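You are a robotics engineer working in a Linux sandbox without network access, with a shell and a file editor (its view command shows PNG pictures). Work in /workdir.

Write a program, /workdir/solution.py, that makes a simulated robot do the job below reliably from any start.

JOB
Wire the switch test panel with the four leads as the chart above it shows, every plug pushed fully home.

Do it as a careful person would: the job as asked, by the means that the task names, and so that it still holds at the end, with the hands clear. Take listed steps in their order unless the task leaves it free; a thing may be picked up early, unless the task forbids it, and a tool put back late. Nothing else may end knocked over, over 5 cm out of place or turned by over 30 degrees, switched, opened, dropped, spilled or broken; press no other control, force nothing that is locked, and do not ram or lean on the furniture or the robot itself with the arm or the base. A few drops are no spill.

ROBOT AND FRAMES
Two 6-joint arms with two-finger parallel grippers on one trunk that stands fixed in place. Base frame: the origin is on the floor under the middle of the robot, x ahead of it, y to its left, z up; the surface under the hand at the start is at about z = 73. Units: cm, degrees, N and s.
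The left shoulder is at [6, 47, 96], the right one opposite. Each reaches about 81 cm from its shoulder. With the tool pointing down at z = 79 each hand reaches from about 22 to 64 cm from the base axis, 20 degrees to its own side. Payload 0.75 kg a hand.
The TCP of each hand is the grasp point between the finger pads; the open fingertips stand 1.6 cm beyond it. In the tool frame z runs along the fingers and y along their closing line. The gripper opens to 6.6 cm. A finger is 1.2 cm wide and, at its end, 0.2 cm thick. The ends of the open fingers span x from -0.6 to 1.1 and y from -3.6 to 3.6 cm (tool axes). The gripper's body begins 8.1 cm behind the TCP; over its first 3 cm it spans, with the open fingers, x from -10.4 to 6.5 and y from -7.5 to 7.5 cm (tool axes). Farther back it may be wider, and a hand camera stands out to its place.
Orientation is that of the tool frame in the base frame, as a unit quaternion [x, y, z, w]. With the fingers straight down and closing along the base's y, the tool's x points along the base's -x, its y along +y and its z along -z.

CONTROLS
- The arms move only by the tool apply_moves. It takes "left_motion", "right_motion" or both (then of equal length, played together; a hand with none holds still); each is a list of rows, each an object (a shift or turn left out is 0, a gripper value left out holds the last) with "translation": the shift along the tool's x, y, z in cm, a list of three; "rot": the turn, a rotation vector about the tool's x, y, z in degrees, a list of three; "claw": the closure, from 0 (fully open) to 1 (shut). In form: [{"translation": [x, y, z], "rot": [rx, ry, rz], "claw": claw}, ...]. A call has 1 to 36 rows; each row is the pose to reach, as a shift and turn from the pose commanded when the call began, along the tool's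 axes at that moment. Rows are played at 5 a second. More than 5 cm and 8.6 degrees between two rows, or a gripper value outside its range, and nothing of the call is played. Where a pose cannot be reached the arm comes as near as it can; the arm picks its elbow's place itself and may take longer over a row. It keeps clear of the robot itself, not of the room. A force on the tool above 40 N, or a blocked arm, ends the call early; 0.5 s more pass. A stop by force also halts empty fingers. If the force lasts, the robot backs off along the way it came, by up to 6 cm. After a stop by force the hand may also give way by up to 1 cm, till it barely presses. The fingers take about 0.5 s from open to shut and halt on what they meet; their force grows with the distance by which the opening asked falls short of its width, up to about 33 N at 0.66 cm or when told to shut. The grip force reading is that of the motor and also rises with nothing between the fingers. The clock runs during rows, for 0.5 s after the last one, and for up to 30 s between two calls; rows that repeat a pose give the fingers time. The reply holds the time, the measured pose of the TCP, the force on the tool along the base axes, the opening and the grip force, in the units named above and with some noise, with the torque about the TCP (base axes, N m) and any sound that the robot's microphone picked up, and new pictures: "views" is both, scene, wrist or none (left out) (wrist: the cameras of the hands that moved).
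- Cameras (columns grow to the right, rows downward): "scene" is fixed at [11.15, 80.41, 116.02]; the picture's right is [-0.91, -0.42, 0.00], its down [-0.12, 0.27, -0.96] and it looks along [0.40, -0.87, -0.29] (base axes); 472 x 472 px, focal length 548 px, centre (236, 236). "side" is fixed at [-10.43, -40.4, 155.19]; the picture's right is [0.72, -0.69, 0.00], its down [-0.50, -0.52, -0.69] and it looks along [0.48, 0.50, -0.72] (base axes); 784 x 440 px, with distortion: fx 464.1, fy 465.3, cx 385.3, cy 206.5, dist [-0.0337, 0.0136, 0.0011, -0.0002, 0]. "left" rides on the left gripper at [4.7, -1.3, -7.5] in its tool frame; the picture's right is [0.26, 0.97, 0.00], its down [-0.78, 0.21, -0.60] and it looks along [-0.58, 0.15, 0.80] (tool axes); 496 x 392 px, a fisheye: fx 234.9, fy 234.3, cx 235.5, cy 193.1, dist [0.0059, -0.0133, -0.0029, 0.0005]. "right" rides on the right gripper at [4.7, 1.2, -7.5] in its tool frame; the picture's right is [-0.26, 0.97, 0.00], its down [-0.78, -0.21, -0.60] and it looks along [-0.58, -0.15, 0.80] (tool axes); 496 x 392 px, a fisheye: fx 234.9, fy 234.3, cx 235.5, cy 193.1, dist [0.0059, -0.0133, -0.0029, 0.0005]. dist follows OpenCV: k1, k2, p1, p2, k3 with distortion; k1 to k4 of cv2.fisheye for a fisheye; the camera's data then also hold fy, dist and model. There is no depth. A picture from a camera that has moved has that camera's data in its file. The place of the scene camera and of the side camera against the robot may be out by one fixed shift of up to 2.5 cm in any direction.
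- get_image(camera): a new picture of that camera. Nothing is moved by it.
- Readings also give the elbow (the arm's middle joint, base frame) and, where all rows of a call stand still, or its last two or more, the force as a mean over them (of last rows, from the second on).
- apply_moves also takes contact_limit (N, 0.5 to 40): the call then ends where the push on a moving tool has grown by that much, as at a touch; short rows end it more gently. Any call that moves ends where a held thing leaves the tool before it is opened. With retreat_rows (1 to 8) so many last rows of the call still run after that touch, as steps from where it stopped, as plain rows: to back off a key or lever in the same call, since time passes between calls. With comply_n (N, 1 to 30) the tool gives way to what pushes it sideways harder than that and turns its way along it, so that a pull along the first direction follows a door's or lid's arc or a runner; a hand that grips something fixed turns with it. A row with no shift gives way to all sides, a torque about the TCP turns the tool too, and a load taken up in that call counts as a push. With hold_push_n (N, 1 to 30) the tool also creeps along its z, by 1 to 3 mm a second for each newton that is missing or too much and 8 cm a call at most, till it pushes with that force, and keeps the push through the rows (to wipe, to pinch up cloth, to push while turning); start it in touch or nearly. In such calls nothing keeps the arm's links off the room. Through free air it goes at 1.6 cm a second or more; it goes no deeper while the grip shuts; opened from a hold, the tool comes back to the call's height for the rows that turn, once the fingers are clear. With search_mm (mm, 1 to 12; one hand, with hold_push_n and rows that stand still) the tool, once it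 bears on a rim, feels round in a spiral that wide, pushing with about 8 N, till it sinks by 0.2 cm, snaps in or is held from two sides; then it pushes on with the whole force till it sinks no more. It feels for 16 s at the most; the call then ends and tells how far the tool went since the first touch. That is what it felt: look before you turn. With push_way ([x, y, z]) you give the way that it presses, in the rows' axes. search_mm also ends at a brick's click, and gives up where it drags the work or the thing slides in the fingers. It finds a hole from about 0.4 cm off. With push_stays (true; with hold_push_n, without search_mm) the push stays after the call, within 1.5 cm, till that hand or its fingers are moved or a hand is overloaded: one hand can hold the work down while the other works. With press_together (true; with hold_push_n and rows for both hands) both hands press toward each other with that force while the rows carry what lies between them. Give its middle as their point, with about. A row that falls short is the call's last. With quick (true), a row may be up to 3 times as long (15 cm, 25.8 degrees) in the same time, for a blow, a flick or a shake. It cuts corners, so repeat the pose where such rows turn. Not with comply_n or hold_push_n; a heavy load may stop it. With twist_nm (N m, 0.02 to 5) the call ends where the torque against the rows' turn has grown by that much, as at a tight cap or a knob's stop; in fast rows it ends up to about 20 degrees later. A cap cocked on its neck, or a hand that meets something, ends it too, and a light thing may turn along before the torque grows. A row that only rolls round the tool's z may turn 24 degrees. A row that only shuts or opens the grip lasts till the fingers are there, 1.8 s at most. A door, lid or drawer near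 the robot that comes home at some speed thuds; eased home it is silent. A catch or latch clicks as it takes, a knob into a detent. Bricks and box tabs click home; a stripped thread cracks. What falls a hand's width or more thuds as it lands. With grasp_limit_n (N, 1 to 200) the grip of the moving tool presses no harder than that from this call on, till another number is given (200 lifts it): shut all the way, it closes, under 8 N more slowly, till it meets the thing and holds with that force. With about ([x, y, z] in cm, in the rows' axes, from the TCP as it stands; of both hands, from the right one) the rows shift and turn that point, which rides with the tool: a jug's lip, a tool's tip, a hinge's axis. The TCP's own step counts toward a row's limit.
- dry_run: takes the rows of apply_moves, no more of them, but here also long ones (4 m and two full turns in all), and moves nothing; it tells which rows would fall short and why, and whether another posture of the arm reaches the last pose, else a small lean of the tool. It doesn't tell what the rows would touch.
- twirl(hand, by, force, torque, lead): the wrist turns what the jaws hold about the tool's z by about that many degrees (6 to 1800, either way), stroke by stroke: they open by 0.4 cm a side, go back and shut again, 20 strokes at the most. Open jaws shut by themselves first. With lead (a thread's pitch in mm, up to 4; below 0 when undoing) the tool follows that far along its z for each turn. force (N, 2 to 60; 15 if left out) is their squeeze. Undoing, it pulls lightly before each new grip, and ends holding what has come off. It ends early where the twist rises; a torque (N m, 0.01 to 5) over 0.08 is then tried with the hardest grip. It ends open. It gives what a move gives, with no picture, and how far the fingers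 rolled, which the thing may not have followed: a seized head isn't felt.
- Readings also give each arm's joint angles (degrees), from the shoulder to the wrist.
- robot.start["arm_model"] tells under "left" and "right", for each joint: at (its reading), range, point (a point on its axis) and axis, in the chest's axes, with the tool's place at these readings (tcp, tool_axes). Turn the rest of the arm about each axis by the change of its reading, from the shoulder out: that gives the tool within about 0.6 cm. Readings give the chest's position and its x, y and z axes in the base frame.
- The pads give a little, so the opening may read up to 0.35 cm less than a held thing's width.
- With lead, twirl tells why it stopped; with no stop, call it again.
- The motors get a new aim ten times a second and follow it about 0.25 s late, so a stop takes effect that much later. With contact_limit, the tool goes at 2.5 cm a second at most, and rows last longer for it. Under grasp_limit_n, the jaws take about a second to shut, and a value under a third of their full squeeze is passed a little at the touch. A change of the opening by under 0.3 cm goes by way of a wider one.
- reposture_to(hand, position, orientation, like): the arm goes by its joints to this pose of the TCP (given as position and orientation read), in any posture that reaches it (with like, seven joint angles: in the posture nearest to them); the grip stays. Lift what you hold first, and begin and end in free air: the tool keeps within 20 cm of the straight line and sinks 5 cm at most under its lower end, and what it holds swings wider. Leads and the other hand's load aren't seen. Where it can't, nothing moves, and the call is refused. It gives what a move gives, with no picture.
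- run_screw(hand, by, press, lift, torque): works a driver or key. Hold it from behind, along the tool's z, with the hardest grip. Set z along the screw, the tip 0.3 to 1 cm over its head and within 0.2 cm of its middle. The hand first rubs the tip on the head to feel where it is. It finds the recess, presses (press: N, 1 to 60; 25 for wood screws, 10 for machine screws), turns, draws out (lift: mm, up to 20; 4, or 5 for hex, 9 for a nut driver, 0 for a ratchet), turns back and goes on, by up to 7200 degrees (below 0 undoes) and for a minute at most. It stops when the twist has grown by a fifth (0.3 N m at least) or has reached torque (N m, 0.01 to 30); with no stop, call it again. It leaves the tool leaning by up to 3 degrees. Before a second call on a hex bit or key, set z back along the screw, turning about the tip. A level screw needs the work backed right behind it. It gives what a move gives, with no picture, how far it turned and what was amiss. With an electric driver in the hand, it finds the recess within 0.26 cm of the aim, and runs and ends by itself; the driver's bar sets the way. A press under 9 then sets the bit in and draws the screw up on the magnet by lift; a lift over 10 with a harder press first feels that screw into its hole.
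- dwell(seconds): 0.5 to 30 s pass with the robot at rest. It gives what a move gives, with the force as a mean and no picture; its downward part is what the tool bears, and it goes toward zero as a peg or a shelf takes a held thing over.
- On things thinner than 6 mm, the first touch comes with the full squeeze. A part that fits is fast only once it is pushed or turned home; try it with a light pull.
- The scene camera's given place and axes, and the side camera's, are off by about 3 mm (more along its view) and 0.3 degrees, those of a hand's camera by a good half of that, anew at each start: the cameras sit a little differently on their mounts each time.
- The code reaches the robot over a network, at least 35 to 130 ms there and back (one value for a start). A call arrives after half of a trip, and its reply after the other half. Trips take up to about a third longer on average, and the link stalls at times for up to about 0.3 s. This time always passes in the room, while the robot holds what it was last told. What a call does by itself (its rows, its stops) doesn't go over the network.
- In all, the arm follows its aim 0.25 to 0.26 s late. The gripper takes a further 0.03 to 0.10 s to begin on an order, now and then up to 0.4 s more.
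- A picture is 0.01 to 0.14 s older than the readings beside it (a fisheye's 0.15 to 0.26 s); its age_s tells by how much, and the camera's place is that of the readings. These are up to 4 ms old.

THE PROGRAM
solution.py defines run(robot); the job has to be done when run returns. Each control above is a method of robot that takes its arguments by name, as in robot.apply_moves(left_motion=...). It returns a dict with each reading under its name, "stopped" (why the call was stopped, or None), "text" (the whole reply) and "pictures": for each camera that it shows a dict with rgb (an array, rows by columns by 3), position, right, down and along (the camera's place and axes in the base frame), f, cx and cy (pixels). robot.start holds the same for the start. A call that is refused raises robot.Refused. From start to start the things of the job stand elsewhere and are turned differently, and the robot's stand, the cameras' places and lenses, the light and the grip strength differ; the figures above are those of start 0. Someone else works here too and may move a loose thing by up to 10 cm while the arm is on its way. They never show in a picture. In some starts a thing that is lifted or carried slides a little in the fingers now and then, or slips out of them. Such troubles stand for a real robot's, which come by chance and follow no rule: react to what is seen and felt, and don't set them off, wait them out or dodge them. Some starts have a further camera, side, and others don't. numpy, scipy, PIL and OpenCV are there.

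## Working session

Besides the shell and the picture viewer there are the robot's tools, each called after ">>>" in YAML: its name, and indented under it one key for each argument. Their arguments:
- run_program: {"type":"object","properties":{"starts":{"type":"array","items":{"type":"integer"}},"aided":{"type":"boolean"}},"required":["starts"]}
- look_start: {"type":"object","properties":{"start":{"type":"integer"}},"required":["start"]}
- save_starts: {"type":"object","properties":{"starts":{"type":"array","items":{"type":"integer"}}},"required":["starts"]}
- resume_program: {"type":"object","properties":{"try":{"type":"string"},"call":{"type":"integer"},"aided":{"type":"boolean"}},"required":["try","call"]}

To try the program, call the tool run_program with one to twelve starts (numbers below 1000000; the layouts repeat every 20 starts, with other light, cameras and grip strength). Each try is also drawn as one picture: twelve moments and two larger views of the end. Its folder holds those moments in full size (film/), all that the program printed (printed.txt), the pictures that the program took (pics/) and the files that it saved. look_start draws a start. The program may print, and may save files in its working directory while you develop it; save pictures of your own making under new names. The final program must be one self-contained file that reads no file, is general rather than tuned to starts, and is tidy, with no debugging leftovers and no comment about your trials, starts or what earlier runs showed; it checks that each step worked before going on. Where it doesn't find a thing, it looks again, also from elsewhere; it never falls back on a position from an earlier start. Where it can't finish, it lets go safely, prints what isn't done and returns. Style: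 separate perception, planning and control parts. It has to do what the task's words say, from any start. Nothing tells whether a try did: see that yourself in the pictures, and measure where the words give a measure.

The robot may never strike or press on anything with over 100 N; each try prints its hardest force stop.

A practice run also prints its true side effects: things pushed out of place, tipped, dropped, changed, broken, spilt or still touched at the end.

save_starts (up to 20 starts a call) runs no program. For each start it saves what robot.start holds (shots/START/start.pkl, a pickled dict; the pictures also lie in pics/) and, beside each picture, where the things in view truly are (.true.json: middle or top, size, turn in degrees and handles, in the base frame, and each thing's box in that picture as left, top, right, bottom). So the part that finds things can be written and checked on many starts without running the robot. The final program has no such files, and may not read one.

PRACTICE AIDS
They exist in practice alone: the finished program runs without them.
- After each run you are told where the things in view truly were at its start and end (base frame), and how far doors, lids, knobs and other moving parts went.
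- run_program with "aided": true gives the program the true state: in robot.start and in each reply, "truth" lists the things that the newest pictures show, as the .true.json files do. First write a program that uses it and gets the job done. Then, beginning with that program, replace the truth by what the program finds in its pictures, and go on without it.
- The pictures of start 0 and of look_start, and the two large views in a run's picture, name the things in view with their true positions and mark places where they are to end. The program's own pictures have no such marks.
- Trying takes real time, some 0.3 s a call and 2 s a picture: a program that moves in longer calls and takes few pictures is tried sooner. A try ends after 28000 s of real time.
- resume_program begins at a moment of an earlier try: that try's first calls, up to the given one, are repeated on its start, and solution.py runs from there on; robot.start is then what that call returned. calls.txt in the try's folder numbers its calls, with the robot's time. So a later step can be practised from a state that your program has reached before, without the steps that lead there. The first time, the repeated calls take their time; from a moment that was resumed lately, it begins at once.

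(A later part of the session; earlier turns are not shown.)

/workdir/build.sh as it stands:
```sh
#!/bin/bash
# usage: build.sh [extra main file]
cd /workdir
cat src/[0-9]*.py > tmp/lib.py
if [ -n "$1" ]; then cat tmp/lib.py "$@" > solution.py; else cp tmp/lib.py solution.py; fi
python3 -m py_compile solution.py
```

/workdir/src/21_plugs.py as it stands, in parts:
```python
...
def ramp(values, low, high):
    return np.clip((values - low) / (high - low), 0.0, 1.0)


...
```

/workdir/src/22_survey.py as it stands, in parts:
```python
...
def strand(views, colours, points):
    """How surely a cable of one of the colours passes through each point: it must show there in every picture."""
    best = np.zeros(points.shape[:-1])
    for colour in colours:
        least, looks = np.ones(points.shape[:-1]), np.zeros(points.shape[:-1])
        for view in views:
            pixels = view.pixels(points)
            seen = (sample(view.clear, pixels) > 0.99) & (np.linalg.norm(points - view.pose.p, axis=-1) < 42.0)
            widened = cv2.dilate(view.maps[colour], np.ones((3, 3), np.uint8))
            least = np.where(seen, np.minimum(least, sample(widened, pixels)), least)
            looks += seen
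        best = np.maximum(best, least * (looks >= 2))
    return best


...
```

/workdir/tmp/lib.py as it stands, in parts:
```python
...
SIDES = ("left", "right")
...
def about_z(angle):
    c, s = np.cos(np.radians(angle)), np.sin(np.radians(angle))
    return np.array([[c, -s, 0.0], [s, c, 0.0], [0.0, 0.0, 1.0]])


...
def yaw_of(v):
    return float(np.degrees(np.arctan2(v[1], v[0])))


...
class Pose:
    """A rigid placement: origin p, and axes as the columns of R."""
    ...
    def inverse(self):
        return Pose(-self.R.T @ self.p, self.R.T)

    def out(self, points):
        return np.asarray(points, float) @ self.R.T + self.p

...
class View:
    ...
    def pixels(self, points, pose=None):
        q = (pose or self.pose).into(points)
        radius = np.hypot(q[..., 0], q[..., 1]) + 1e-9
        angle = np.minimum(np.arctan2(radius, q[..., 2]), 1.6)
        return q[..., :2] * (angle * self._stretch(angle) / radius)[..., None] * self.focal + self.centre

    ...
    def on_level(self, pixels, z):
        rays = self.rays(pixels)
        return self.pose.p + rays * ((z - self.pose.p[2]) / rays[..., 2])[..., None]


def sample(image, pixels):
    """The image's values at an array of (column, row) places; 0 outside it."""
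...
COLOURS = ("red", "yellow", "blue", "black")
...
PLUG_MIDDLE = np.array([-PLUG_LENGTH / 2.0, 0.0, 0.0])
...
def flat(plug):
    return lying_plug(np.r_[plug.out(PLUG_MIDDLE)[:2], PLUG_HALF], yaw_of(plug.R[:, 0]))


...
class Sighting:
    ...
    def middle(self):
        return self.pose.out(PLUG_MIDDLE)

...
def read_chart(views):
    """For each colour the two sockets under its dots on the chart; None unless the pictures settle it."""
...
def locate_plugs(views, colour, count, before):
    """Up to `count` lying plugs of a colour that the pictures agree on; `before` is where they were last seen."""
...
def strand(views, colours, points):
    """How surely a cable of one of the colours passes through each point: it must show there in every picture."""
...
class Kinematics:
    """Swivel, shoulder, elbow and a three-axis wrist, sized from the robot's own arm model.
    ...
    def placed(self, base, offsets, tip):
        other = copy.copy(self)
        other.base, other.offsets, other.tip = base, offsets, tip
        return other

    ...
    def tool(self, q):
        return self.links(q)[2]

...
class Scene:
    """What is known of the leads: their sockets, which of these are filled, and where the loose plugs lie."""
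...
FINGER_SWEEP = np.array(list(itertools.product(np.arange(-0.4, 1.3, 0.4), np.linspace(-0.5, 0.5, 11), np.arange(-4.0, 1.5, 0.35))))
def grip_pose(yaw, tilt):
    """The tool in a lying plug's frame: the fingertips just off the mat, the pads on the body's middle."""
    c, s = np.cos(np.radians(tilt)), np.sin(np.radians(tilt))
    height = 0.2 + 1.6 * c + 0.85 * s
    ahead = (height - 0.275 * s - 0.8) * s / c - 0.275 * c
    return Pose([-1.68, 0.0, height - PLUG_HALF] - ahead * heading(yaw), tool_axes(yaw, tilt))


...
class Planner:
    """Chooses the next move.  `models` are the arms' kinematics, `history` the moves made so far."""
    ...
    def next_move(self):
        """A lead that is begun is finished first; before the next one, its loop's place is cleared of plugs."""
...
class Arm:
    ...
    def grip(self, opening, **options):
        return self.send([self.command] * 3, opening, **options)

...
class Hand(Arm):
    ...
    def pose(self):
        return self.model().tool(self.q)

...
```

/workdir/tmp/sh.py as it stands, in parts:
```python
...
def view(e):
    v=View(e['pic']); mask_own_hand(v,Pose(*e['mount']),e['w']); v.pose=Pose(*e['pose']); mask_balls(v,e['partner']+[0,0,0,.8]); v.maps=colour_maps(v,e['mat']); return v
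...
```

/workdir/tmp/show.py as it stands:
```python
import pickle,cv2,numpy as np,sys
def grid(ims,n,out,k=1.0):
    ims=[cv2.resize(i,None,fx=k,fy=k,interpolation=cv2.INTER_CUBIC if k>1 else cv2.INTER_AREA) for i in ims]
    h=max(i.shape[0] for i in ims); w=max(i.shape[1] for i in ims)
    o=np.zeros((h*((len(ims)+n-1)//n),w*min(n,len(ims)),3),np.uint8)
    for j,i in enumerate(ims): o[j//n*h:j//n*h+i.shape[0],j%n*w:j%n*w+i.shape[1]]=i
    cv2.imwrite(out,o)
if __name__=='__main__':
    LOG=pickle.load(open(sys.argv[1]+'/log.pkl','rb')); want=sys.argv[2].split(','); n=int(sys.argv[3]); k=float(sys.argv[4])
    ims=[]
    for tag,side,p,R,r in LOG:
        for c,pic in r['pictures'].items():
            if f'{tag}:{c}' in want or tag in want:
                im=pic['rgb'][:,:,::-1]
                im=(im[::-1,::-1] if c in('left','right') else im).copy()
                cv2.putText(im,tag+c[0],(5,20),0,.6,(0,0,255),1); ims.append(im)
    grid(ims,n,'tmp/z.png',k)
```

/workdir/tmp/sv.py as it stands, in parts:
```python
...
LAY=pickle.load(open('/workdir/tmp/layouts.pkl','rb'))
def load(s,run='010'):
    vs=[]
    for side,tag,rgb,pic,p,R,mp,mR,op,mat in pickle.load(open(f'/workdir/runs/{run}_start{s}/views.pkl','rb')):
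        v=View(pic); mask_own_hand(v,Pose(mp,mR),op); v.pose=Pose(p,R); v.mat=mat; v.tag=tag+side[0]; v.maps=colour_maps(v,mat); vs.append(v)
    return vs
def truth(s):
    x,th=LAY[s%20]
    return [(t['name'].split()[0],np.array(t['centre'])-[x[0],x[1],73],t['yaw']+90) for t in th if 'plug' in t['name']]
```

```bash
cd /workdir && cat src/20_panel.py src/21_plugs.py; cat tmp/sv.py tmp/sh.py
```

```text
# ======================================================================================
# Perception: where a hand's camera is against the panel
# ======================================================================================

LENS_FIELD = 245.0


def fill_hull(mask, view, corners, pose, value):
    """Paint the outline of a convex solid; its edges are traced because the lens bends them."""
    share = np.linspace(0.0, 1.0, 7)[:, None]
    for a, b, c in ConvexHull(corners).simplices:
        rim = np.vstack([corners[i] + share * (corners[j] - corners[i]) for i, j in ((a, b), (b, c), (c, a))])
        cv2.fillPoly(mask, [np.round(view.pixels(rim, pose)).astype(np.int32)], value)


def mask_own_hand(view, mount, opening, margin=4, fingers=(1.0, -1.0)):
    """Mark as not clear what the hand's own fingers and body and the lens's rim hide."""
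    rows, columns = np.indices(view.tone.shape)
    pixels = np.stack([columns, rows], axis=-1)
    clear = np.linalg.norm(pixels - np.array(view.tone.shape[::-1]) / 2.0, axis=-1) < LENS_FIELD
    clear = (clear & (view.rays(pixels) @ view.pose.R @ mount.R[2] > 0.03)).astype(np.uint8)
    for piece, way in itertools.product(FINGER, fingers):
        fill_hull(clear, view, (piece + [0.0, opening / 2.0, 0.0]) * [1.0, way, 1.0], mount, 0)
    view.clear = cv2.erode(clear, cv2.getStructuringElement(cv2.MORPH_ELLIPSE, (2 * margin + 1,) * 2))
    view.clear = view.clear.astype(np.float32)


def mask_balls(view, balls):
    """Mark as not clear what balls (x, y, z, radius) hide."""
    for (column, row), ball in zip(view.pixels(balls[:, :3]), balls):
        radius = 1.2 * view.focal[0] * ball[3] / np.linalg.norm(ball[:3] - view.pose.p)
        cv2.circle(view.clear, (round(column), round(row)), round(radius), 0.0, -1)


def fit_mount(views, mount, opening):
    """Shift a hand camera's mount so that the open fingertips fall on their outlines in the pictures."""
    share = np.linspace(0.15, 0.85, 8)[:, None]
    edge = np.vstack([a + share * (b - a) for a, b in zip(FINGERTIP, FINGERTIP[1:])])
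    points, normals = [], []
    for way in (1.0, -1.0):
        points.append((edge + [0.0, opening / 2.0, 0.0]) * [1.0, way, 1.0])
        pixels = views[0].pixels(points[-1], mount).reshape(3, -1, 2)
        normal = np.repeat(unit(pixels[:, -1] - pixels[:, 0])[:, ::-1] * [1.0, -1.0], len(share), axis=0)
        outward = pixels.reshape(-1, 2) - pixels.mean(axis=(0, 1))
        normals.append(normal * np.sign((normal * outward).sum(axis=1))[:, None])
    points, normals = np.vstack(points), np.vstack(normals)

    def contrast(shifts):
        pixels = views[0].pixels(points - shifts[:, None], mount)
        steps = [sample(view.tone, pixels + normals) - sample(view.tone, pixels - normals) for view in views]
        return np.tanh(np.array(steps) / 0.6).mean(axis=(0, 2)) - 0.05 * (shifts ** 2).sum(axis=1)

    rough, _ = climb(contrast, np.zeros(3), [0.08] * 3, rounds=1, span=7)
    shift, strength = climb(contrast, rough, [0.05] * 3, rounds=3)
    return mount.shifted(shift), strength


def peak_offset(before, at, after):
    """Where the parabola through three equally spaced values has its top, from the middle one."""
    return np.clip(0.5 * (before - after) / np.minimum(before - 2.0 * at + after, -1e-9), -0.5, 0.5)


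def ink_of(view):
    return np.log(view.image.min(axis=2) + 12.0)


def match_dots(view, pose, reach, taken):
    """Sockets and chart dots within `reach` of where `pose` puts them: (indices, pixels, number missed)."""
    cell, half = 0.08, 14
    span = half + int(reach / cell) + 1
    down, across = np.mgrid[-span:span + 1, -span:span + 1] * cell
    patch = np.stack([0.0 * down, -across, -down], axis=-1)
    core = (slice(span - half, span + half + 1),) * 2
    disc = np.hypot(down[core], across[core]) < DOT_RADIUS
    stem = (np.abs(across[core]) < 0.2) & (down[core] > 0.0)
    ink = ink_of(view)
    found, pixels, missed = [], [], 0
    for index, dot in enumerate(DOTS):
        if index in taken or sample(view.clear, view.pixels(dot + patch[core], pose)).mean() < 0.97:
            continue
        blur = max(1.0, np.linalg.norm(dot - pose.p) / view.focal[0] / cell)
        pattern = cv2.GaussianBlur(1.0 - (disc | stem & (index >= len(SOCKETS))).astype(np.float32), (0, 0), blur)
        score = cv2.matchTemplate(sample(ink, view.pixels(dot + patch, pose)), pattern, cv2.TM_CCOEFF_NORMED)
        row, column = np.unravel_index(np.argmax(score), score.shape)
        if score[row, column] < 0.8 or min(row, column) == 0 or max(row, column) == len(score) - 1:
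            missed += 1
            continue
        y = column + peak_offset(*score[row, column - 1:column + 2]) - (span - half)
        z = row + peak_offset(*score[row - 1:row + 2, column]) - (span - half)
        found.append(index)
        pixels.append(view.pixels(dot - [0.0, y * cell, z * cell], pose))
    return np.array(found, int), np.reshape(pixels, (-1, 2)), missed


def match_lines(view, pose, reach):
    """Thin dark lines within `reach` pixels of the printed outlines: (indices, pixels, normals, number sought)."""
    middle = view.pixels(FRAME_POINTS, pose)
    along = view.pixels(FRAME_POINTS + 0.45 * FRAME_ALONG, pose) - middle
    normal = unit(along + 1e-9)[:, ::-1] * [1.0, -1.0]
    steps = np.arange(-reach - 2.5, reach + 2.6, 0.5)
    strip = (middle[:, None, None] + steps[:, None, None] * normal[:, None, None]
             + np.linspace(-1.0, 1.0, 7)[:, None] * along[:, None, None])
    profile = sample(view.tone, strip).mean(axis=2)
    clear = sample(view.clear, strip).min(axis=2) > 0.99
    left, centre, right = profile[:, :-10], profile[:, 5:-5], profile[:, 10:]
    depth = (left + right) / 2.0 - centre
    usable = clear[:, :-10] & clear[:, 10:]
    score = np.where(usable & (np.abs(left - right) < 0.1 + depth) & (depth < 0.7), depth, 0.0)
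    best = 1 + np.argmax(score[:, 1:-1] / (1.0 + 0.3 * (steps[6:-6] / reach) ** 2), axis=1)
    rows = np.arange(len(best))
    before, at, after = (depth[rows, best + k] for k in (-1, 0, 1))
    good = (score[rows, best] > 0.035) & (at >= before) & (at >= after)
    offset = steps[5:-5][best] + 0.5 * peak_offset(before, at, after)
    sought = int(usable[:, usable.shape[1] // 2].sum())
    return rows[good], (middle + offset[:, None] * normal)[good], normal[good], sought


def spread(cm, degrees):
    return np.diag(np.repeat([cm, degrees], 3) ** 2.0)


@dataclass
class Fix:
    """A camera's pose in the panel frame, with how well the picture bears it out."""
    pose: Pose
    covariance: np.ndarray
    dots: int = 0
    lines: int = 0
    score: float = 0.0

    def good(self):
        return self.score > 4.0 and (self.dots >= 1 or self.lines >= 10)

    def doubt_at(self, point):
        """How far a point of the panel frame may be from where this pose puts it (one sigma)."""
        lever = np.radians(np.cross(np.eye(3), self.pose.into(point)))
        effect = np.vstack([np.eye(3), lever])
        return float(np.sqrt(np.trace(effect.T @ self.covariance @ effect)))


def pixel_errors(view, guess, step, points, pixels):
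    """How far points fall from their pixels for the pose guess.nudged(step), and the slopes of that."""
    errors = np.array([view.pixels(points, guess.nudged(step + 1e-3 * e)) - pixels
                       for e in np.vstack([np.zeros(6), np.eye(6)])])
    return errors[0], np.moveaxis(errors[1:] - errors[0], 0, -1) / 1e-3


def agreed_step(view, guess, prior, reach, taken):
    """The correction of a rough camera pose that most of the dots found near their places agree on."""
    dots, pixels, _ = match_dots(view, guess, reach, taken)
    error, slope = pixel_errors(view, guess, np.zeros(6), DOTS[dots], pixels)
    best, least = np.zeros(6), 3.0 * len(dots)
    for count in (1, 2, 3):
        for some in itertools.combinations(range(len(dots)), count):
            rows = slope[list(some)].reshape(-1, 6)
            step = -np.linalg.solve(rows.T @ rows + prior, rows.T @ error[list(some)].ravel())
            cost = np.minimum(((error + slope @ step) ** 2).sum(axis=1) / 3.0, 3.0).sum() + 0.3 * step @ prior @ step
            if cost < least:
                best, least = step, cost
    return best


def fit_camera(view, guess, covariance, taken=()):
    """Refine a guessed camera pose, known to within `covariance`, on the dots and the outlines."""
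    prior = np.linalg.inv(covariance)
    doubt = Fix(guess, covariance).doubt_at([0.0, guess.p[1], SOCKET_Z])
    step = agreed_step(view, guess, prior, np.clip(1.5 * doubt, 0.8, 2.4), taken)
    for dot_reach, line_reach in ((0.9, 8), (0.6, 4), (0.4, 2)):
        pose = guess.nudged(step)
        dots, dot_pixels, missed = match_dots(view, pose, dot_reach, taken)
        lines, line_pixels, normals, sought = match_lines(view, pose, line_reach)
        points, pixels = np.vstack([DOTS[dots], FRAME_POINTS[lines]]), np.vstack([dot_pixels, line_pixels])
        tolerance, count = line_reach / 5.0, len(dots)
        for _ in range(6):
            error, slope = pixel_errors(view, guess, step, points, pixels)
            dot_error, line_error = np.linalg.norm(error[:count], axis=1), (error[count:] * normals).sum(axis=1)
            slope = np.vstack([slope[:count].reshape(-1, 6), np.einsum("nij,ni->nj", slope[count:], normals)])
            weight = np.r_[np.repeat(4.0 / (1.0 + (dot_error / (2.0 * tolerance)) ** 2), 2),
                           1.0 / (1.0 + (line_error / tolerance) ** 2) ** 1.5] / (0.25 + tolerance) ** 2
            information = slope.T @ (weight[:, None] * slope) + prior
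            pull = slope.T @ (weight * np.r_[error[:count].ravel(), line_error]) + prior @ step
            step = step - np.linalg.solve(information, pull)
    hit_dots, hit_lines = int((dot_error < 1.2).sum()), int((np.abs(line_error) < 0.7).sum())
    score = 3.0 * hit_dots - 1.5 * (missed + count - hit_dots) + hit_lines - 0.4 * sought
    return Fix(guess.nudged(step), np.linalg.inv(information), hit_dots, hit_lines, score)


def dark_spots(view, most=40):
    """Pixels of small round spots that are darker than all round them."""
    ink = ink_of(view)
    best = np.zeros(ink.shape, np.float32)
    for radius in (4, 6, 9):
        smooth = cv2.GaussianBlur(ink, (0, 0), radius / 3.0)
        ring = np.zeros((2 * radius + 5,) * 2, np.uint8)
        cv2.circle(ring, (radius + 2,) * 2, radius + 2, 1)
        best = np.maximum(best, cv2.erode(smooth, ring) - smooth)
    best = cv2.GaussianBlur(best, (0, 0), 1.0) * view.clear
    rows, columns = np.nonzero((best == ndimage.maximum_filter(best, 9)) & (best > 0.2))
    order = np.argsort(-best[rows, columns])[:most]
    return np.column_stack([columns, rows])[order].astype(float)


def search_panel(view):
    """Find the panel with no guess of its place: each pair of spots is tried as each pair of sockets."""
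    spots = dark_spots(view)
    view.pose = view.reported
    ground = view.on_level(spots, BENCH_Z + SOCKET_Z) - view.pose.p
    falling = np.nonzero(view.rays(spots)[:, 2] < -0.1)[0]
    guesses = []
    for a, b in itertools.permutations(falling, 2):
        row = ground[a] - ground[b]
        yaw = yaw_of(row) - 90.0
        if abs(yaw) > 40.0:
            continue
        for i, j in itertools.combinations(range(len(SOCKETS)), 2):
            scale = (SOCKET_Y[i] - SOCKET_Y[j]) / np.linalg.norm(row)
            if 0.8 < scale < 1.25 and 1 < j - i < 5:
                axes = turn("z", yaw)
                pose = Pose(view.pose.p + scale * ground[a] - axes @ SOCKETS[i], axes).inverse() @ view.pose
                gap = np.linalg.norm(view.pixels(DOTS, pose)[:, None] - spots, axis=-1).min(axis=1)
                guesses.append((np.exp(-(gap / np.repeat([4.0, 12.0], len(SOCKETS))) ** 2).sum(), pose))
    tried, best = [], None
    for _, pose in sorted(guesses, key=lambda guess: -guess[0]):
        if len(tried) < 6 and all(np.linalg.norm(pose.p - other.p) > 3.0 for other in tried):
            tried.append(pose)
            fix = fit_camera(view, pose, spread(2.0, 5.0))
            best = fix if best is None or fix.score > best.score else best
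    return best if best is not None and best.dots >= 5 and best.score > 25.0 else None


# ======================================================================================
# Perception: the plugs
# ======================================================================================

MAT_POINTS = np.array([(x, y, 0.0) for x in np.arange(-24.0, -0.9, 1.0) for y in np.arange(-32.0, 32.1, 1.0)])


def ramp(values, low, high):
    return np.clip((values - low) / (high - low), 0.0, 1.0)


def mat_colour(view):
    """The mat's colour in this picture, which stands for the light and the camera's cast; None if unseen."""
    pixels = view.pixels(MAT_POINTS)
    seen = sample(view.clear, pixels) > 0.99
    return np.median(sample(view.image, pixels[seen]), axis=0) if seen.sum() > 20 else None


def colour_maps(view, mat):
    """For each lead's colour, how much each pixel looks like it (0 to 1)."""
    light = cv2.GaussianBlur(view.image, (0, 0), 0.5) / mat.astype(np.float32) + 0.03
    total = light.sum(axis=2)
    red, green, blue = np.moveaxis(light / total[..., None], 2, 0)
    maps = {"red": ramp(red - green, 0.1, 0.42) * ramp(green - blue, 0.17, 0.1),
            "yellow": ramp(green - blue, 0.07, 0.2) * ramp(red - green, 0.34, 0.24),
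            "blue": ramp(blue - red, 0.03, 0.17)}
    small = np.where(view.clear > 0.0, np.clip(total * 40.0, 0.0, 255.0), 110.0).astype(np.uint8)[::4, ::4]
    around = cv2.resize(cv2.medianBlur(small, 21), total.shape[::-1]) / 40.0 + 0.05
    warmth = cv2.GaussianBlur(red - blue, (0, 0), 0.7)
    grey = ramp(warmth, 0.0, 0.07) * ramp(warmth, 0.18, 0.12)
    darkness = ramp(total / np.minimum(around, 3.6), 0.62 + 0.36 * grey, 0.32 + 0.3 * grey)
    maps["black"] = darkness * ramp(sum(maps.values()), 0.7, 0.2)
    return {colour: image.astype(np.float32) for colour, image in maps.items()}


def plug_outline(view, plug):
    """Points of the plug frame on the outline of body and neck, their pixels and outward normals."""
    solids = (PLUG_BODY, PLUG_NECK, PLUG_TAIL, PLUG_PIN)
    corners = [view.pixels(plug.out(solid)) for solid in solids]
    hulls = [cv2.convexHull(c.astype(np.float32), returnPoints=False).ravel() for c in corners]
    rims = [c[hull] for c, hull in zip(corners, hulls)]
    edges = [np.roll(rim, -1, axis=0) - rim for rim in rims]
    outward = [unit(edge + 1e-9)[:, ::-1] * [1.0, -1.0] for edge in edges]
    points, normals = [], []
    for index, count in ((0, 48), (1, 14)):
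        ends = np.r_[0.0, np.cumsum(np.linalg.norm(edges[index], axis=1))]
        places = np.interp((np.arange(count) + 0.5) / count * ends[-1], ends, np.arange(len(ends)))
        first, share = places.astype(int), (places % 1.0)[:, None]
        rim = solids[index][hulls[index]]
        found = rim[first] * (1.0 - share) + np.roll(rim, -1, axis=0)[first] * share
        pixels, free = view.pixels(plug.out(found)), np.ones(count, bool)
        for other in set(range(len(solids))) - {index}:
            free &= ((pixels[:, None] - rims[other]) * outward[other]).sum(axis=2).max(axis=1) > 0.5
        points.append(found[free])
        normals.append(outward[index][first[free]])
    points = np.vstack(points)
    return points, view.pixels(plug.out(points)), np.vstack(normals)


def pixels_per_cm(view, point):
    return view.focal[0] / np.linalg.norm(point - view.pose.p)


def likeness(view, image, plug, shifts):
    """How well the plug's shape, moved by each of `shifts` (pixels), lies on a colour map."""
    points, pixels, normals = plug_outline(view, plug)
    margin = 0.8 + 0.15 * pixels_per_cm(view, plug.p)
    rim = pixels + shifts[:, None]
    inner, outer = rim - margin * normals, rim + margin * normals
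    clear = sample(view.clear, inner) * sample(view.clear, outer)
    fall = clear * (sample(image, inner) - sample(image, outer))
    axis = np.diff(view.pixels(plug.out([(-PLUG_LENGTH, 0.0, 0.0), (0.0, 0.0, 0.0)])), axis=0)[0]
    left = normals @ [-axis[1], axis[0]] > 0.0
    flanks = [fall[:, half].sum(axis=1) / (0.7 * clear[:, half].sum(axis=1) + 0.3 * half.sum() + 1e-6)
              for half in (left, ~left)]

    def cover(xs, ys=(0.0,)):
        at = view.pixels(plug.out([[(x, y, 0.0) for y in ys] for x in xs])) + shifts[:, None, None]
        seen = sample(view.clear, at)
        return (seen * sample(image, at) + 0.4 * (1.0 - seen)).max(axis=2).mean(axis=1)

    core = cover([-0.5, -1.1, -1.8, -2.5, -3.3, -3.8])
    cable = cover([-4.4, -4.9, -5.4, -5.9], [-0.4, -0.2, 0.0, 0.2, 0.4]) - cover([2.0, 2.4, 2.8], [-0.2, 0.0, 0.2])
    return 0.3 * np.minimum(*flanks) + 0.3 * np.mean(flanks, axis=0) + 0.25 * core + 0.15 * cable


def fit_score(view, image, plug):
    return float(likeness(view, image, plug, np.zeros((1, 2)))[0])


def shift_grid(reach, count):
    steps = np.linspace(-reach, reach, count)
    return np.array(list(itertools.product(steps, steps)))


def lying_plug(middle, yaw):
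    return Pose(middle - about_z(yaw) @ PLUG_MIDDLE, about_z(yaw))


def flat(plug):
    return lying_plug(np.r_[plug.out(PLUG_MIDDLE)[:2], PLUG_HALF], yaw_of(plug.R[:, 0]))


def resting(plug):
    """A lying plug's pose rid of the fit's noise: flat on the mat unless it clearly is propped up."""
    lift = max(plug.out(PLUG_MIDDLE)[2] - PLUG_HALF - 0.1, 0.0)
    pitch = -np.degrees(np.arcsin(plug.R[2, 0])) * ramp(lift, 0.05, 0.3)
    return flat(plug).shifted(lift * UP) @ Pose(PLUG_MIDDLE, about_y(pitch)) @ Pose(-PLUG_MIDDLE)


@dataclass
class Sighting:
    """A plug's pose, its covariance in the plug's own axes, and how well the picture bears it out."""
    pose: Pose
    covariance: np.ndarray
    score: float = 0.0

    @property
    def middle(self):
        return self.pose.out(PLUG_MIDDLE)

    @property
    def yaw(self):
        return yaw_of(self.pose.R[:, 0])


def fit_plug(view, image, guess, covariance, reaches=(0.45, 0.3, 0.2, 0.15)):
    """Refine a guessed plug pose, known to within `covariance`, on the edges of its colour map."""
    prior, step, scale = np.linalg.inv(covariance), np.zeros(6), pixels_per_cm(view, guess.p)
    for reach in reaches:
        points, pixels, normals = plug_outline(view, guess.nudged(step))
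        half = int(2.0 * max(reach * scale, 1.5)) + 4
        offsets = np.arange(-half, half + 1) / 2.0
        strip = pixels[:, None] + offsets[:, None] * normals[:, None]
        profile, clear = sample(image, strip), sample(view.clear, strip) > 0.99
        fall = (profile[:, :-6] - profile[:, 6:]) * (clear[:, :-6] & clear[:, 6:])
        best = 1 + np.argmax(fall[:, 1:-1] / (1.0 + 0.5 * (offsets[4:-4] / offsets[-4]) ** 2), axis=1)
        rows = np.arange(len(best))
        window = np.clip(best[:, None] + np.arange(-1, 7), 0, 2 * half - 1)
        drop = np.maximum(-np.diff(profile, axis=1) * (clear[:, 1:] & clear[:, :-1]), 0.0)[rows[:, None], window] + 1e-6
        edge = pixels + ((drop * (offsets[window] + 0.25)).sum(axis=1) / drop.sum(axis=1))[:, None] * normals
        strength = ramp(fall[rows, best], 0.15, 0.55)
        tolerance = 0.4 + 0.2 * reach * scale
        for _ in range(4):
            errors = np.array([((view.pixels(guess.nudged(step + 1e-3 * e).out(points)) - edge) * normals).sum(axis=1)
                               for e in np.vstack([np.zeros(6), np.eye(6)])])
            error, slope = errors[0], (errors[1:] - errors[0]).T / 1e-3
            agreement = strength / (1.0 + (error / tolerance) ** 2)
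            weight = agreement / (1.5 * tolerance) ** 2
            information = slope.T @ (weight[:, None] * slope) + prior
            step = step - np.linalg.solve(information, slope.T @ (weight * error) + prior @ step)
    seen = clear[:, half - 3] & clear[:, half + 3]
    return Sighting(guess.nudged(step), np.linalg.inv(information), agreement[seen].sum() / max(seen.sum(), 8))


def lying_spread(slide, yaw):
    """How a plug on the mat may differ from a guess: along and across the mat, and a little off it."""
    return np.diag([slide, slide, 0.2, 3.0, 4.0, yaw]) ** 2


def drift(cm, degrees):
    """What to add to a lying plug's covariance from one picture to the next."""
    return np.diag([cm, cm, 0.03, degrees, degrees, degrees]) ** 2


def plug_at(view, image, middle):
    """The lying plug that best explains a blob of colour."""
    centre, shifts = view.pixels(middle), shift_grid(1.0 * pixels_per_cm(view, middle), 9)
    trials = [(likeness(view, image, lying_plug(middle, yaw), shifts), yaw) for yaw in range(0, 360, 15)]
    scores, yaw = max(trials, key=lambda trial: trial[0].max())
    guess = lying_plug(view.on_level(centre + shifts[np.argmax(scores)], middle[2]), yaw)
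    sighting = fit_plug(view, image, guess, lying_spread(0.6, 15.0))
    sighting.score = fit_score(view, image, sighting.pose)
    return sighting


PLAN_CELL = 0.2
PLAN = np.stack(np.meshgrid(np.arange(-42.0, -0.3, PLAN_CELL), np.arange(-34.6, 48.0, PLAN_CELL), [PLUG_HALF],
                            indexing="ij"), axis=-1)[:, :, 0]


def find_plugs(view, image, most=5):
    """All plugs of one colour map that lie on the bench in front of the panel, the likeliest first."""
    pixels = view.pixels(PLAN)
    near = np.linalg.norm(PLAN - view.pose.p, axis=-1) < min(48.0, 3.2 * view.pose.p[2])
    plan = sample(image * view.clear, pixels) * near
    blobs = cv2.GaussianBlur(plan, (0, 0), 0.45 / PLAN_CELL) - cv2.GaussianBlur(plan, (0, 0), 2.0 / PLAN_CELL)
    blobs = cv2.GaussianBlur(blobs, (0, 0), 0.3 / PLAN_CELL)
    rows, columns = np.nonzero((blobs == ndimage.maximum_filter(blobs, int(2.2 / PLAN_CELL))) & (blobs > 0.27))
    order = np.argsort(-blobs[rows, columns])[:most]
    found = []
    for sighting in sorted((plug_at(view, image, middle) for middle in PLAN[rows, columns][order]), key=lambda s: -s.score):
        if sighting.score > 0.45 and all(np.linalg.norm(sighting.middle - other.middle) > 1.2 for other in found):
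            found.append(sighting)
    return found


import pickle,sys,time,glob
from lib import *
from show import grid
np.set_printoptions(precision=2,suppress=True,linewidth=200)
LAY=pickle.load(open('/workdir/tmp/layouts.pkl','rb'))
def load(s,run='010'):
    vs=[]
    for side,tag,rgb,pic,p,R,mp,mR,op,mat in pickle.load(open(f'/workdir/runs/{run}_start{s}/views.pkl','rb')):
        v=View(pic); mask_own_hand(v,Pose(mp,mR),op); v.pose=Pose(p,R); v.mat=mat; v.tag=tag+side[0]; v.maps=colour_maps(v,mat); vs.append(v)
    return vs
def truth(s):
    x,th=LAY[s%20]
    return [(t['name'].split()[0],np.array(t['centre'])-[x[0],x[1],73],t['yaw']+90) for t in th if 'plug' in t['name']]
import pickle,sys
from lib import *
from show import grid
def logof(run): return pickle.load(open(f'/workdir/runs/{run}/log.pkl','rb'))
def view(e):
    v=View(e['pic']); mask_own_hand(v,Pose(*e['mount']),e['w']); v.pose=Pose(*e['pose']); mask_balls(v,e['partner']+[0,0,0,.8]); v.maps=colour_maps(v,e['mat']); return v
if __name__=='__main__':
    L=logof(sys.argv[1]); ims=[]
    for n in map(int,sys.argv[2].split(',')):
        e=[e for e in L if e['n']<=n and 'pic' in e][-1]; im=e['pic']['rgb'][::-1,::-1,::-1].copy(); cv2.putText(im,'%d %s'%(e['n'],e['tag']),(5,20),0,.6,(0,0,255),1); ims.append(im)
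    grid(ims,int(sys.argv[3]),'/workdir/tmp/z.png',float(sys.argv[4]))
```

```bash
cd /workdir/tmp && cat > pl.py <<'EOF'
from sv import *
import sys
def models_for(s):
    st=pickle.load(open(f'/workdir/shots/{s%20}/start.pkl','rb'))
    x,_=LAY[s%20]
    base=Pose([x[0],x[1],73]).inverse()
    return {side:Kinematics(st['arm_model'][side],np.array(st['chest position'])).placed(base,np.zeros(6),Pose()) for side in SIDES}
for s in map(int,sys.argv[1].split(',')):
    t=time.time()
    sc=Scene(); sc.views=load(s); sc.wiring=read_chart(sc.views)
    for c in COLOURS: sc.loose[c]=locate_plugs(sc.views,c,2,[])
    print(s,LAY[s%20][0],'%.1f'%(time.time()-t),' '.join(c+':'+' '.join('(%.1f,%.1f,%.0f)'%(*p.middle[:2],p.yaw) for p in ps) for c,ps in sc.loose.items()))
    t=time.time()
    m=Planner(models_for(s),sc,[]).next_move()
    z=m.grip.tool.R[:,2]
    print('   %.1fs'%(time.time()-t),m.colour,m.plug.middle[:2],round(m.plug.yaw),m.grip.side,'tilt',round(np.degrees(np.arctan2(z[0],-z[2]))),'rev' if m.grip.tool.R[1,1]<0 else '','open',m.grip.opening,'FOULED'*int(m.grip.fouled),'->',m.socket if m.spot is None else (m.spot.out(PLUG_MIDDLE)[:2],round(yaw_of(m.spot.R[:,0]))))
EOF
python3 pl.py 20,21,22,23,24,25,26,27,28,29
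```

```text
20 [50.  2.  0.] 16.4 red:(-9.8,-16.2,-19) (-7.6,-9.7,-19) yellow:(-3.1,22.9,18) (-5.4,29.3,20) blue:(-9.3,-23.4,21) (-7.0,-29.8,22) black:(-18.0,4.1,25) (-15.2,-2.0,22)
   2.0s yellow [-3.13 22.9 ] 18 left tilt 40  open 3.2 FOULED -> (array([-7., 16.]), 0)
21 [55. -8.  0.] 18.7 red:(-13.1,-7.0,11) (-11.8,-13.6,11) yellow:(-17.1,23.8,43) (-14.2,18.8,-10) blue:(-10.4,-24.7,-7) (-9.6,-18.0,-7) black:(-12.0,2.1,-15) (-10.3,8.7,-15)
   1.8s yellow [-14.16  18.84] -10 left tilt 40  open 3.2  -> (array([-19.,   8.]), 0)
22 [50.  2.  0.] 13.1 red:(-3.0,-13.6,13) (-4.6,-7.0,13) yellow:(-14.9,18.0,-21) (-12.4,24.3,-21) blue:(-13.2,-25.9,-36) (-9.4,-20.7,-34) black:(-7.4,5.5,21) (-4.7,-0.9,20)
   2.2s yellow [-14.91  18.02] -21 left tilt 40  open 3.2 FOULED -> (array([-10.,  12.]), 0)
23 [50.  7.  0.] 13.8 red:(-14.9,-8.6,10) (-16.0,-1.9,11) yellow:(-9.8,26.0,35) (-5.8,20.5,35) blue:(-11.1,-27.2,21) (-13.3,-20.8,21) black:(-6.9,5.8,37) (-2.9,0.3,-143)
   1.9s yellow [-5.84 20.49] 35 left tilt 40  open 3.2 FOULED -> (array([-7., 14.]), 0)
24 [55.  2.  0.] 13.0 red:(-14.7,-3.8,17) (-12.8,-10.3,17) yellow:(-14.1,19.7,5) (-14.7,26.5,6) blue:(-12.2,-21.2,8) (-13.0,-14.4,7) black:(-11.1,1.0,-17) (-9.2,7.6,-15)
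   1.5s yellow [-14.11  19.7 ] 5 left tilt 40  open 3.2  -> (array([-17.5,  14. ]), 0)
25 [50.  2.  0.] 10.3 red:(-4.0,-8.3,-9) (-3.0,-1.6,-8) yellow:(-8.3,22.3,-29) (-5.0,28.3,-30) blue:(-14.5,-21.6,-41) (-18.8,-26.8,-40) black:(-8.8,10.7,-39) (-4.5,16.0,-39)
   1.6s blue [-14.46 -21.57] -41 right tilt 40  open 3.2  -> (array([-11.5, -12. ]), 0)
26 [50.  2.  0.] 11.0 red:(-8.0,-14.6,-17) (-6.0,-8.1,-17) yellow:(-17.5,22.7,-31) (-13.9,28.6,-31) blue:(-14.7,-23.8,20) (-12.5,-30.2,20) black:(-16.1,8.0,20) (-13.7,1.6,20)
   1.8s yellow [-17.46  22.69] -31 left tilt 40  open 3.2 FOULED -> (array([-20.5,  16. ]), -40)
27 [55.  2.  0.] 13.1 red:(-14.4,-12.9,-10) (-13.2,-6.2,-9) yellow:(-19.6,22.5,25) (-16.7,16.3,24) blue:(-8.8,-27.3,13) (-10.2,-20.7,13) black:(-6.7,22.1,39) (-2.5,16.7,-144)
   3.0s yellow [-16.73  16.28] 24 left tilt 40  open 3.2 FOULED -> (array([-14.5,  12. ]), 20)
28 [55. -8.  0.] 11.9 red:(-12.7,-2.7,17) (-10.8,-9.2,17) yellow:(-9.2,21.9,-21) (-6.7,28.3,-21) blue:(-16.7,-23.6,-5) (-16.1,-16.8,-5) black:(-11.0,6.8,0) (-11.0,13.7,1)
   1.8s yellow [-9.19 21.9 ] -21 left tilt 40  open 3.2 FOULED -> (array([-14.5,  28. ]), -60)
29 [55.  2.  0.] 14.3 red:(-18.2,-0.7,27) (-15.0,-6.7,27) yellow:(-4.7,22.7,16) (-2.9,16.2,16) blue:(-7.8,-25.2,35) (-4.1,-30.9,35) black:(-12.6,4.8,-21) (-10.0,11.0,-21)
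   1.4s blue [ -7.78 -25.25] 35 right tilt 40  open 3.2  -> (array([ -7., -10.]), 20)
```

```bash
cd /workdir/tmp && cat > pl2.py <<'EOF'
from sv import *
import sys
for s in range(20,30):
    views=load(s)
    print(s,len(views),end=': ')
    for c,p,yaw in truth(s):
        plug=Pose(p,about_z(yaw))@Pose([1.4,0,0])
        plug=flat(plug)
        tool=plug@grip_pose(0,40)
        pts=tool.out(FINGER_SWEEP*[1,3.4,1]); pts=pts[pts[:,2]>0.3]
        r={o:int((strand(views,[o],pts)>0.45).sum()) for o in COLOURS if o!=c}
        print(c[:3],{k:v for k,v in r.items() if v} or '',end=' ')
    print()
EOF
python3 pl2.py
```

```text
20 8: red  red  yel {'black': 12} yel {'black': 7} blu  blu  bla  bla  
21 8: red  red  yel {'black': 2} yel  blu  blu  bla  bla  
22 8: red  red {'black': 21} yel {'black': 12} yel {'black': 8} blu  blu  bla  bla  
23 8: red {'black': 4} red  yel {'black': 2} yel {'black': 4} blu  blu  bla  bla  
24 8: red  red  yel {'black': 5} yel  blu  blu  bla  bla  
25 8: red  red {'black': 11} yel {'black': 18} yel {'black': 17} blu  blu  bla  bla  
26 8: red  red  yel {'black': 8} yel {'black': 2} blu  blu  bla  bla  
27 8: red {'black': 1} red  yel {'black': 3} yel {'black': 21} blu  blu  bla  bla  
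28 8: red  red  yel {'black': 51} yel {'black': 22} blu  blu  bla  bla  
29 8: red  red  yel {'black': 4} yel {'black': 60} blu  blu {'black': 9} bla  bla  
```

```bash
cd /workdir/tmp && cat > pl3.py <<'EOF'
from sv import *
import sys
s=int(sys.argv[1]); col=sys.argv[2]; k=int(sys.argv[3])
views=load(s)
c,p,yaw=[t for t in truth(s) if t[0]==col][k]
ims=[];ms=[]
for v in views:
    px=v.pixels(p)
    if not(30<px[0]<466 and 30<px[1]<362): continue
    x,y=px.astype(int)
    im=cv2.getRectSubPix(v.rgb[:,:,::-1].copy(),(80,80),(float(x),float(y)))[::-1,::-1]
    m=cv2.getRectSubPix((v.maps['black']*255).astype(np.uint8),(80,80),(float(x),float(y)))[::-1,::-1]
    ims.append(cv2.resize(im,None,fx=3,fy=3,interpolation=cv2.INTER_NEAREST)); ms.append(cv2.cvtColor(cv2.resize(m,None,fx=3,fy=3,interpolation=cv2.INTER_NEAREST),cv2.COLOR_GRAY2BGR))
grid(ims+ms,len(ims),'z.png',1.0)
EOF
python3 pl3.py 29 yellow 1
```

```text
(no output)
```

View /workdir/tmp/z.png

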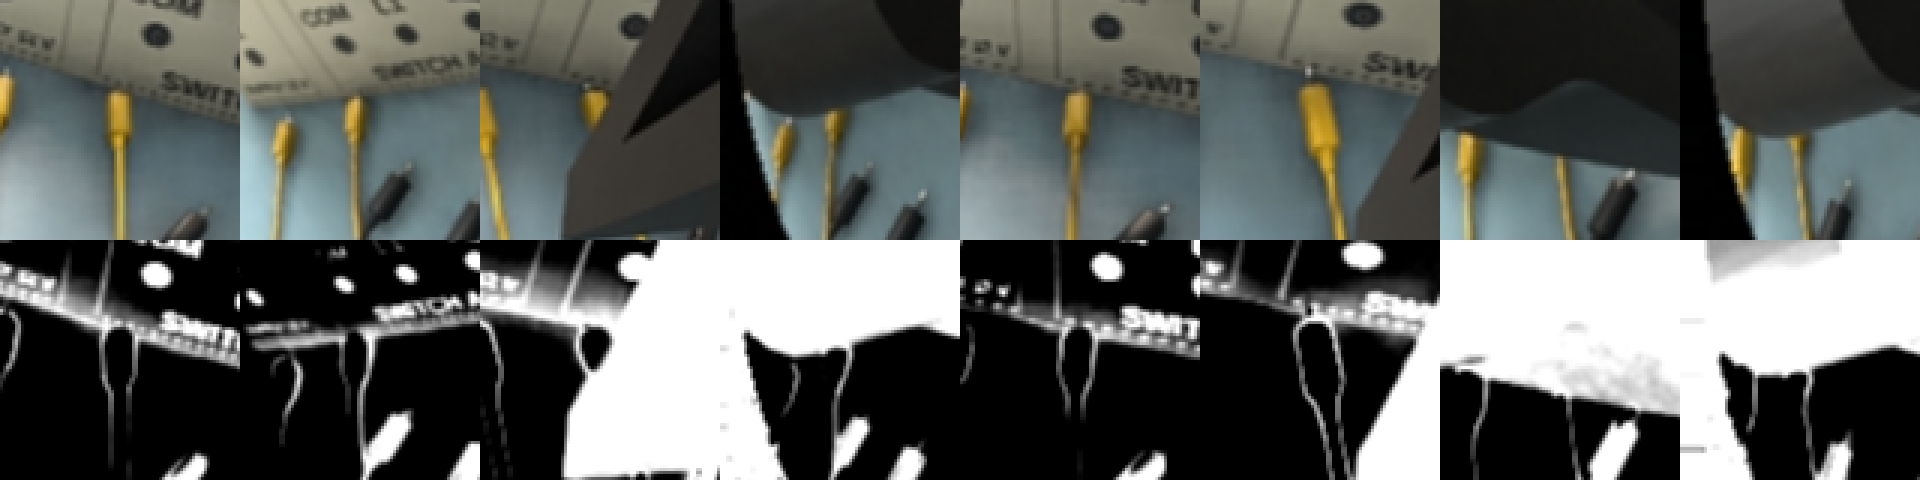

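```bash
cd /workdir && python3 - <<'EOF'
import re
p='src/21_plugs.py'; s=open(p).read()
s=s.replace("""    maps["black"] = darkness * ramp(sum(maps.values()), 0.7, 0.2)
""","""    maps["black"] = darkness * ramp(cv2.dilate(sum(maps.values()), np.ones((3, 3), np.uint8)), 0.7, 0.2)
""")
s=s.replace("""        at = view.pixels(plug.out([[(x, y, 0.0) for y in ys] for x in xs])) + shifts[:, None, None]
        seen = sample(view.clear, at)
""","""        places = plug.out([[(x, y, 0.0) for y in ys] for x in xs])
        at = view.pixels(places) + shifts[:, None, None]
        seen = sample(view.clear, at) * (places[..., 0] < -0.5)
""")
open(p,'w').write(s)
EOF
./build.sh tmp/hook.py; cd tmp; python3 pl2.py; python3 pl.py 23,27,29,20
```

```text
20 8: red  red  yel  yel  blu  blu  bla  bla  
21 8: red  red  yel  yel  blu  blu  bla  bla  
22 8: red  red {'black': 9} yel {'black': 1} yel {'black': 2} blu  blu  bla  bla  
23 8: red  red  yel  yel  blu  blu  bla  bla  
24 8: red  red  yel  yel  blu  blu  bla  bla  
25 8: red  red {'black': 9} yel {'black': 6} yel  blu  blu  bla  bla  
26 8: red  red  yel  yel  blu  blu  bla  bla  
27 8: red  red  yel  yel {'black': 14} blu  blu  bla  bla  
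28 8: red  red  yel  yel  blu  blu  bla  bla  
29 8: red  red  yel  yel {'black': 29} blu  blu {'black': 9} bla  bla  
23 [50.  7.  0.] 13.9 red:(-14.9,-8.6,10) (-16.0,-1.9,11) yellow:(-9.8,26.0,35) (-5.8,20.5,35) blue:(-11.1,-27.2,21) (-13.3,-20.8,21) black:(-6.9,5.8,37) (-2.8,0.4,37)
   1.6s yellow [-5.84 20.49] 35 left tilt 40  open 3.2  -> (array([-10.,  12.]), 0)
27 [55.  2.  0.] 11.1 red:(-14.4,-12.9,-10) (-13.2,-6.2,-9) yellow:(-19.6,22.5,25) (-16.7,16.3,24) blue:(-8.8,-27.3,13) (-10.2,-20.7,13) black:(-6.7,22.1,39) (-2.4,16.8,37)
   0.8s yellow [-19.62  22.5 ] 25 left tilt 40  open 3.2  -> 2
29 [55.  2.  0.] 13.2 red:(-18.2,-0.7,27) (-15.0,-6.7,27) yellow:(-4.7,22.7,16) (-2.9,16.2,16) blue:(-7.8,-25.2,35) (-4.1,-30.9,35) black:(-12.6,4.8,-21) (-10.0,11.0,-21)
   1.4s blue [ -7.78 -25.25] 35 right tilt 40  open 3.2  -> (array([ -7., -10.]), 20)
20 [50.  2.  0.] 12.9 red:(-9.8,-16.2,-19) (-7.6,-9.7,-19) yellow:(-3.1,22.9,18) (-5.4,29.3,20) blue:(-9.3,-23.4,21) (-7.0,-29.8,22) black:(-18.0,4.1,25) (-15.2,-2.0,22)
   1.5s yellow [-3.13 22.9 ] 18 left tilt 40  open 3.2  -> (array([-7., 12.]), 0)
```

```bash
cd /workdir && python3 - <<'EOF'
p='src/22_survey.py'; s=open(p).read()
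s=s.replace("""            seen = (sample(view.clear, pixels) > 0.99) & (np.linalg.norm(points - view.pose.p, axis=-1) < 42.0)
""","""            seen = (sample(view.clear, pixels) > 0.99) & (np.linalg.norm(points - view.pose.p, axis=-1) < 42.0)
            if colour == "black":
                # The shaded foot of the panel looks much like the black cable.
                seen &= np.abs(view.on_level(pixels, 0.0)[..., 0] - 1.0) > 1.8
""")
open(p,'w').write(s)
EOF
./build.sh tmp/hook.py; cd tmp; python3 pl2.py
```

```text
20 8: red  red  yel  yel {'black': 3} blu  blu  bla  bla  
21 8: red  red  yel  yel  blu  blu  bla  bla  
22 8: red  red {'black': 2} yel {'black': 1} yel {'black': 2} blu  blu  bla  bla  
23 8: red  red  yel  yel  blu  blu  bla  bla  
24 8: red  red  yel  yel  blu  blu  bla  bla  
25 8: red  red {'black': 9} yel {'black': 6} yel  blu  blu  bla  bla  
26 8: red  red  yel  yel  blu  blu  bla  bla  
27 8: red  red  yel  yel {'black': 14} blu  blu  bla  bla  
28 8: red  red  yel  yel  blu  blu  bla  bla  
29 8: red  red  yel  yel {'black': 2} blu  blu {'black': 8} bla  bla  
```

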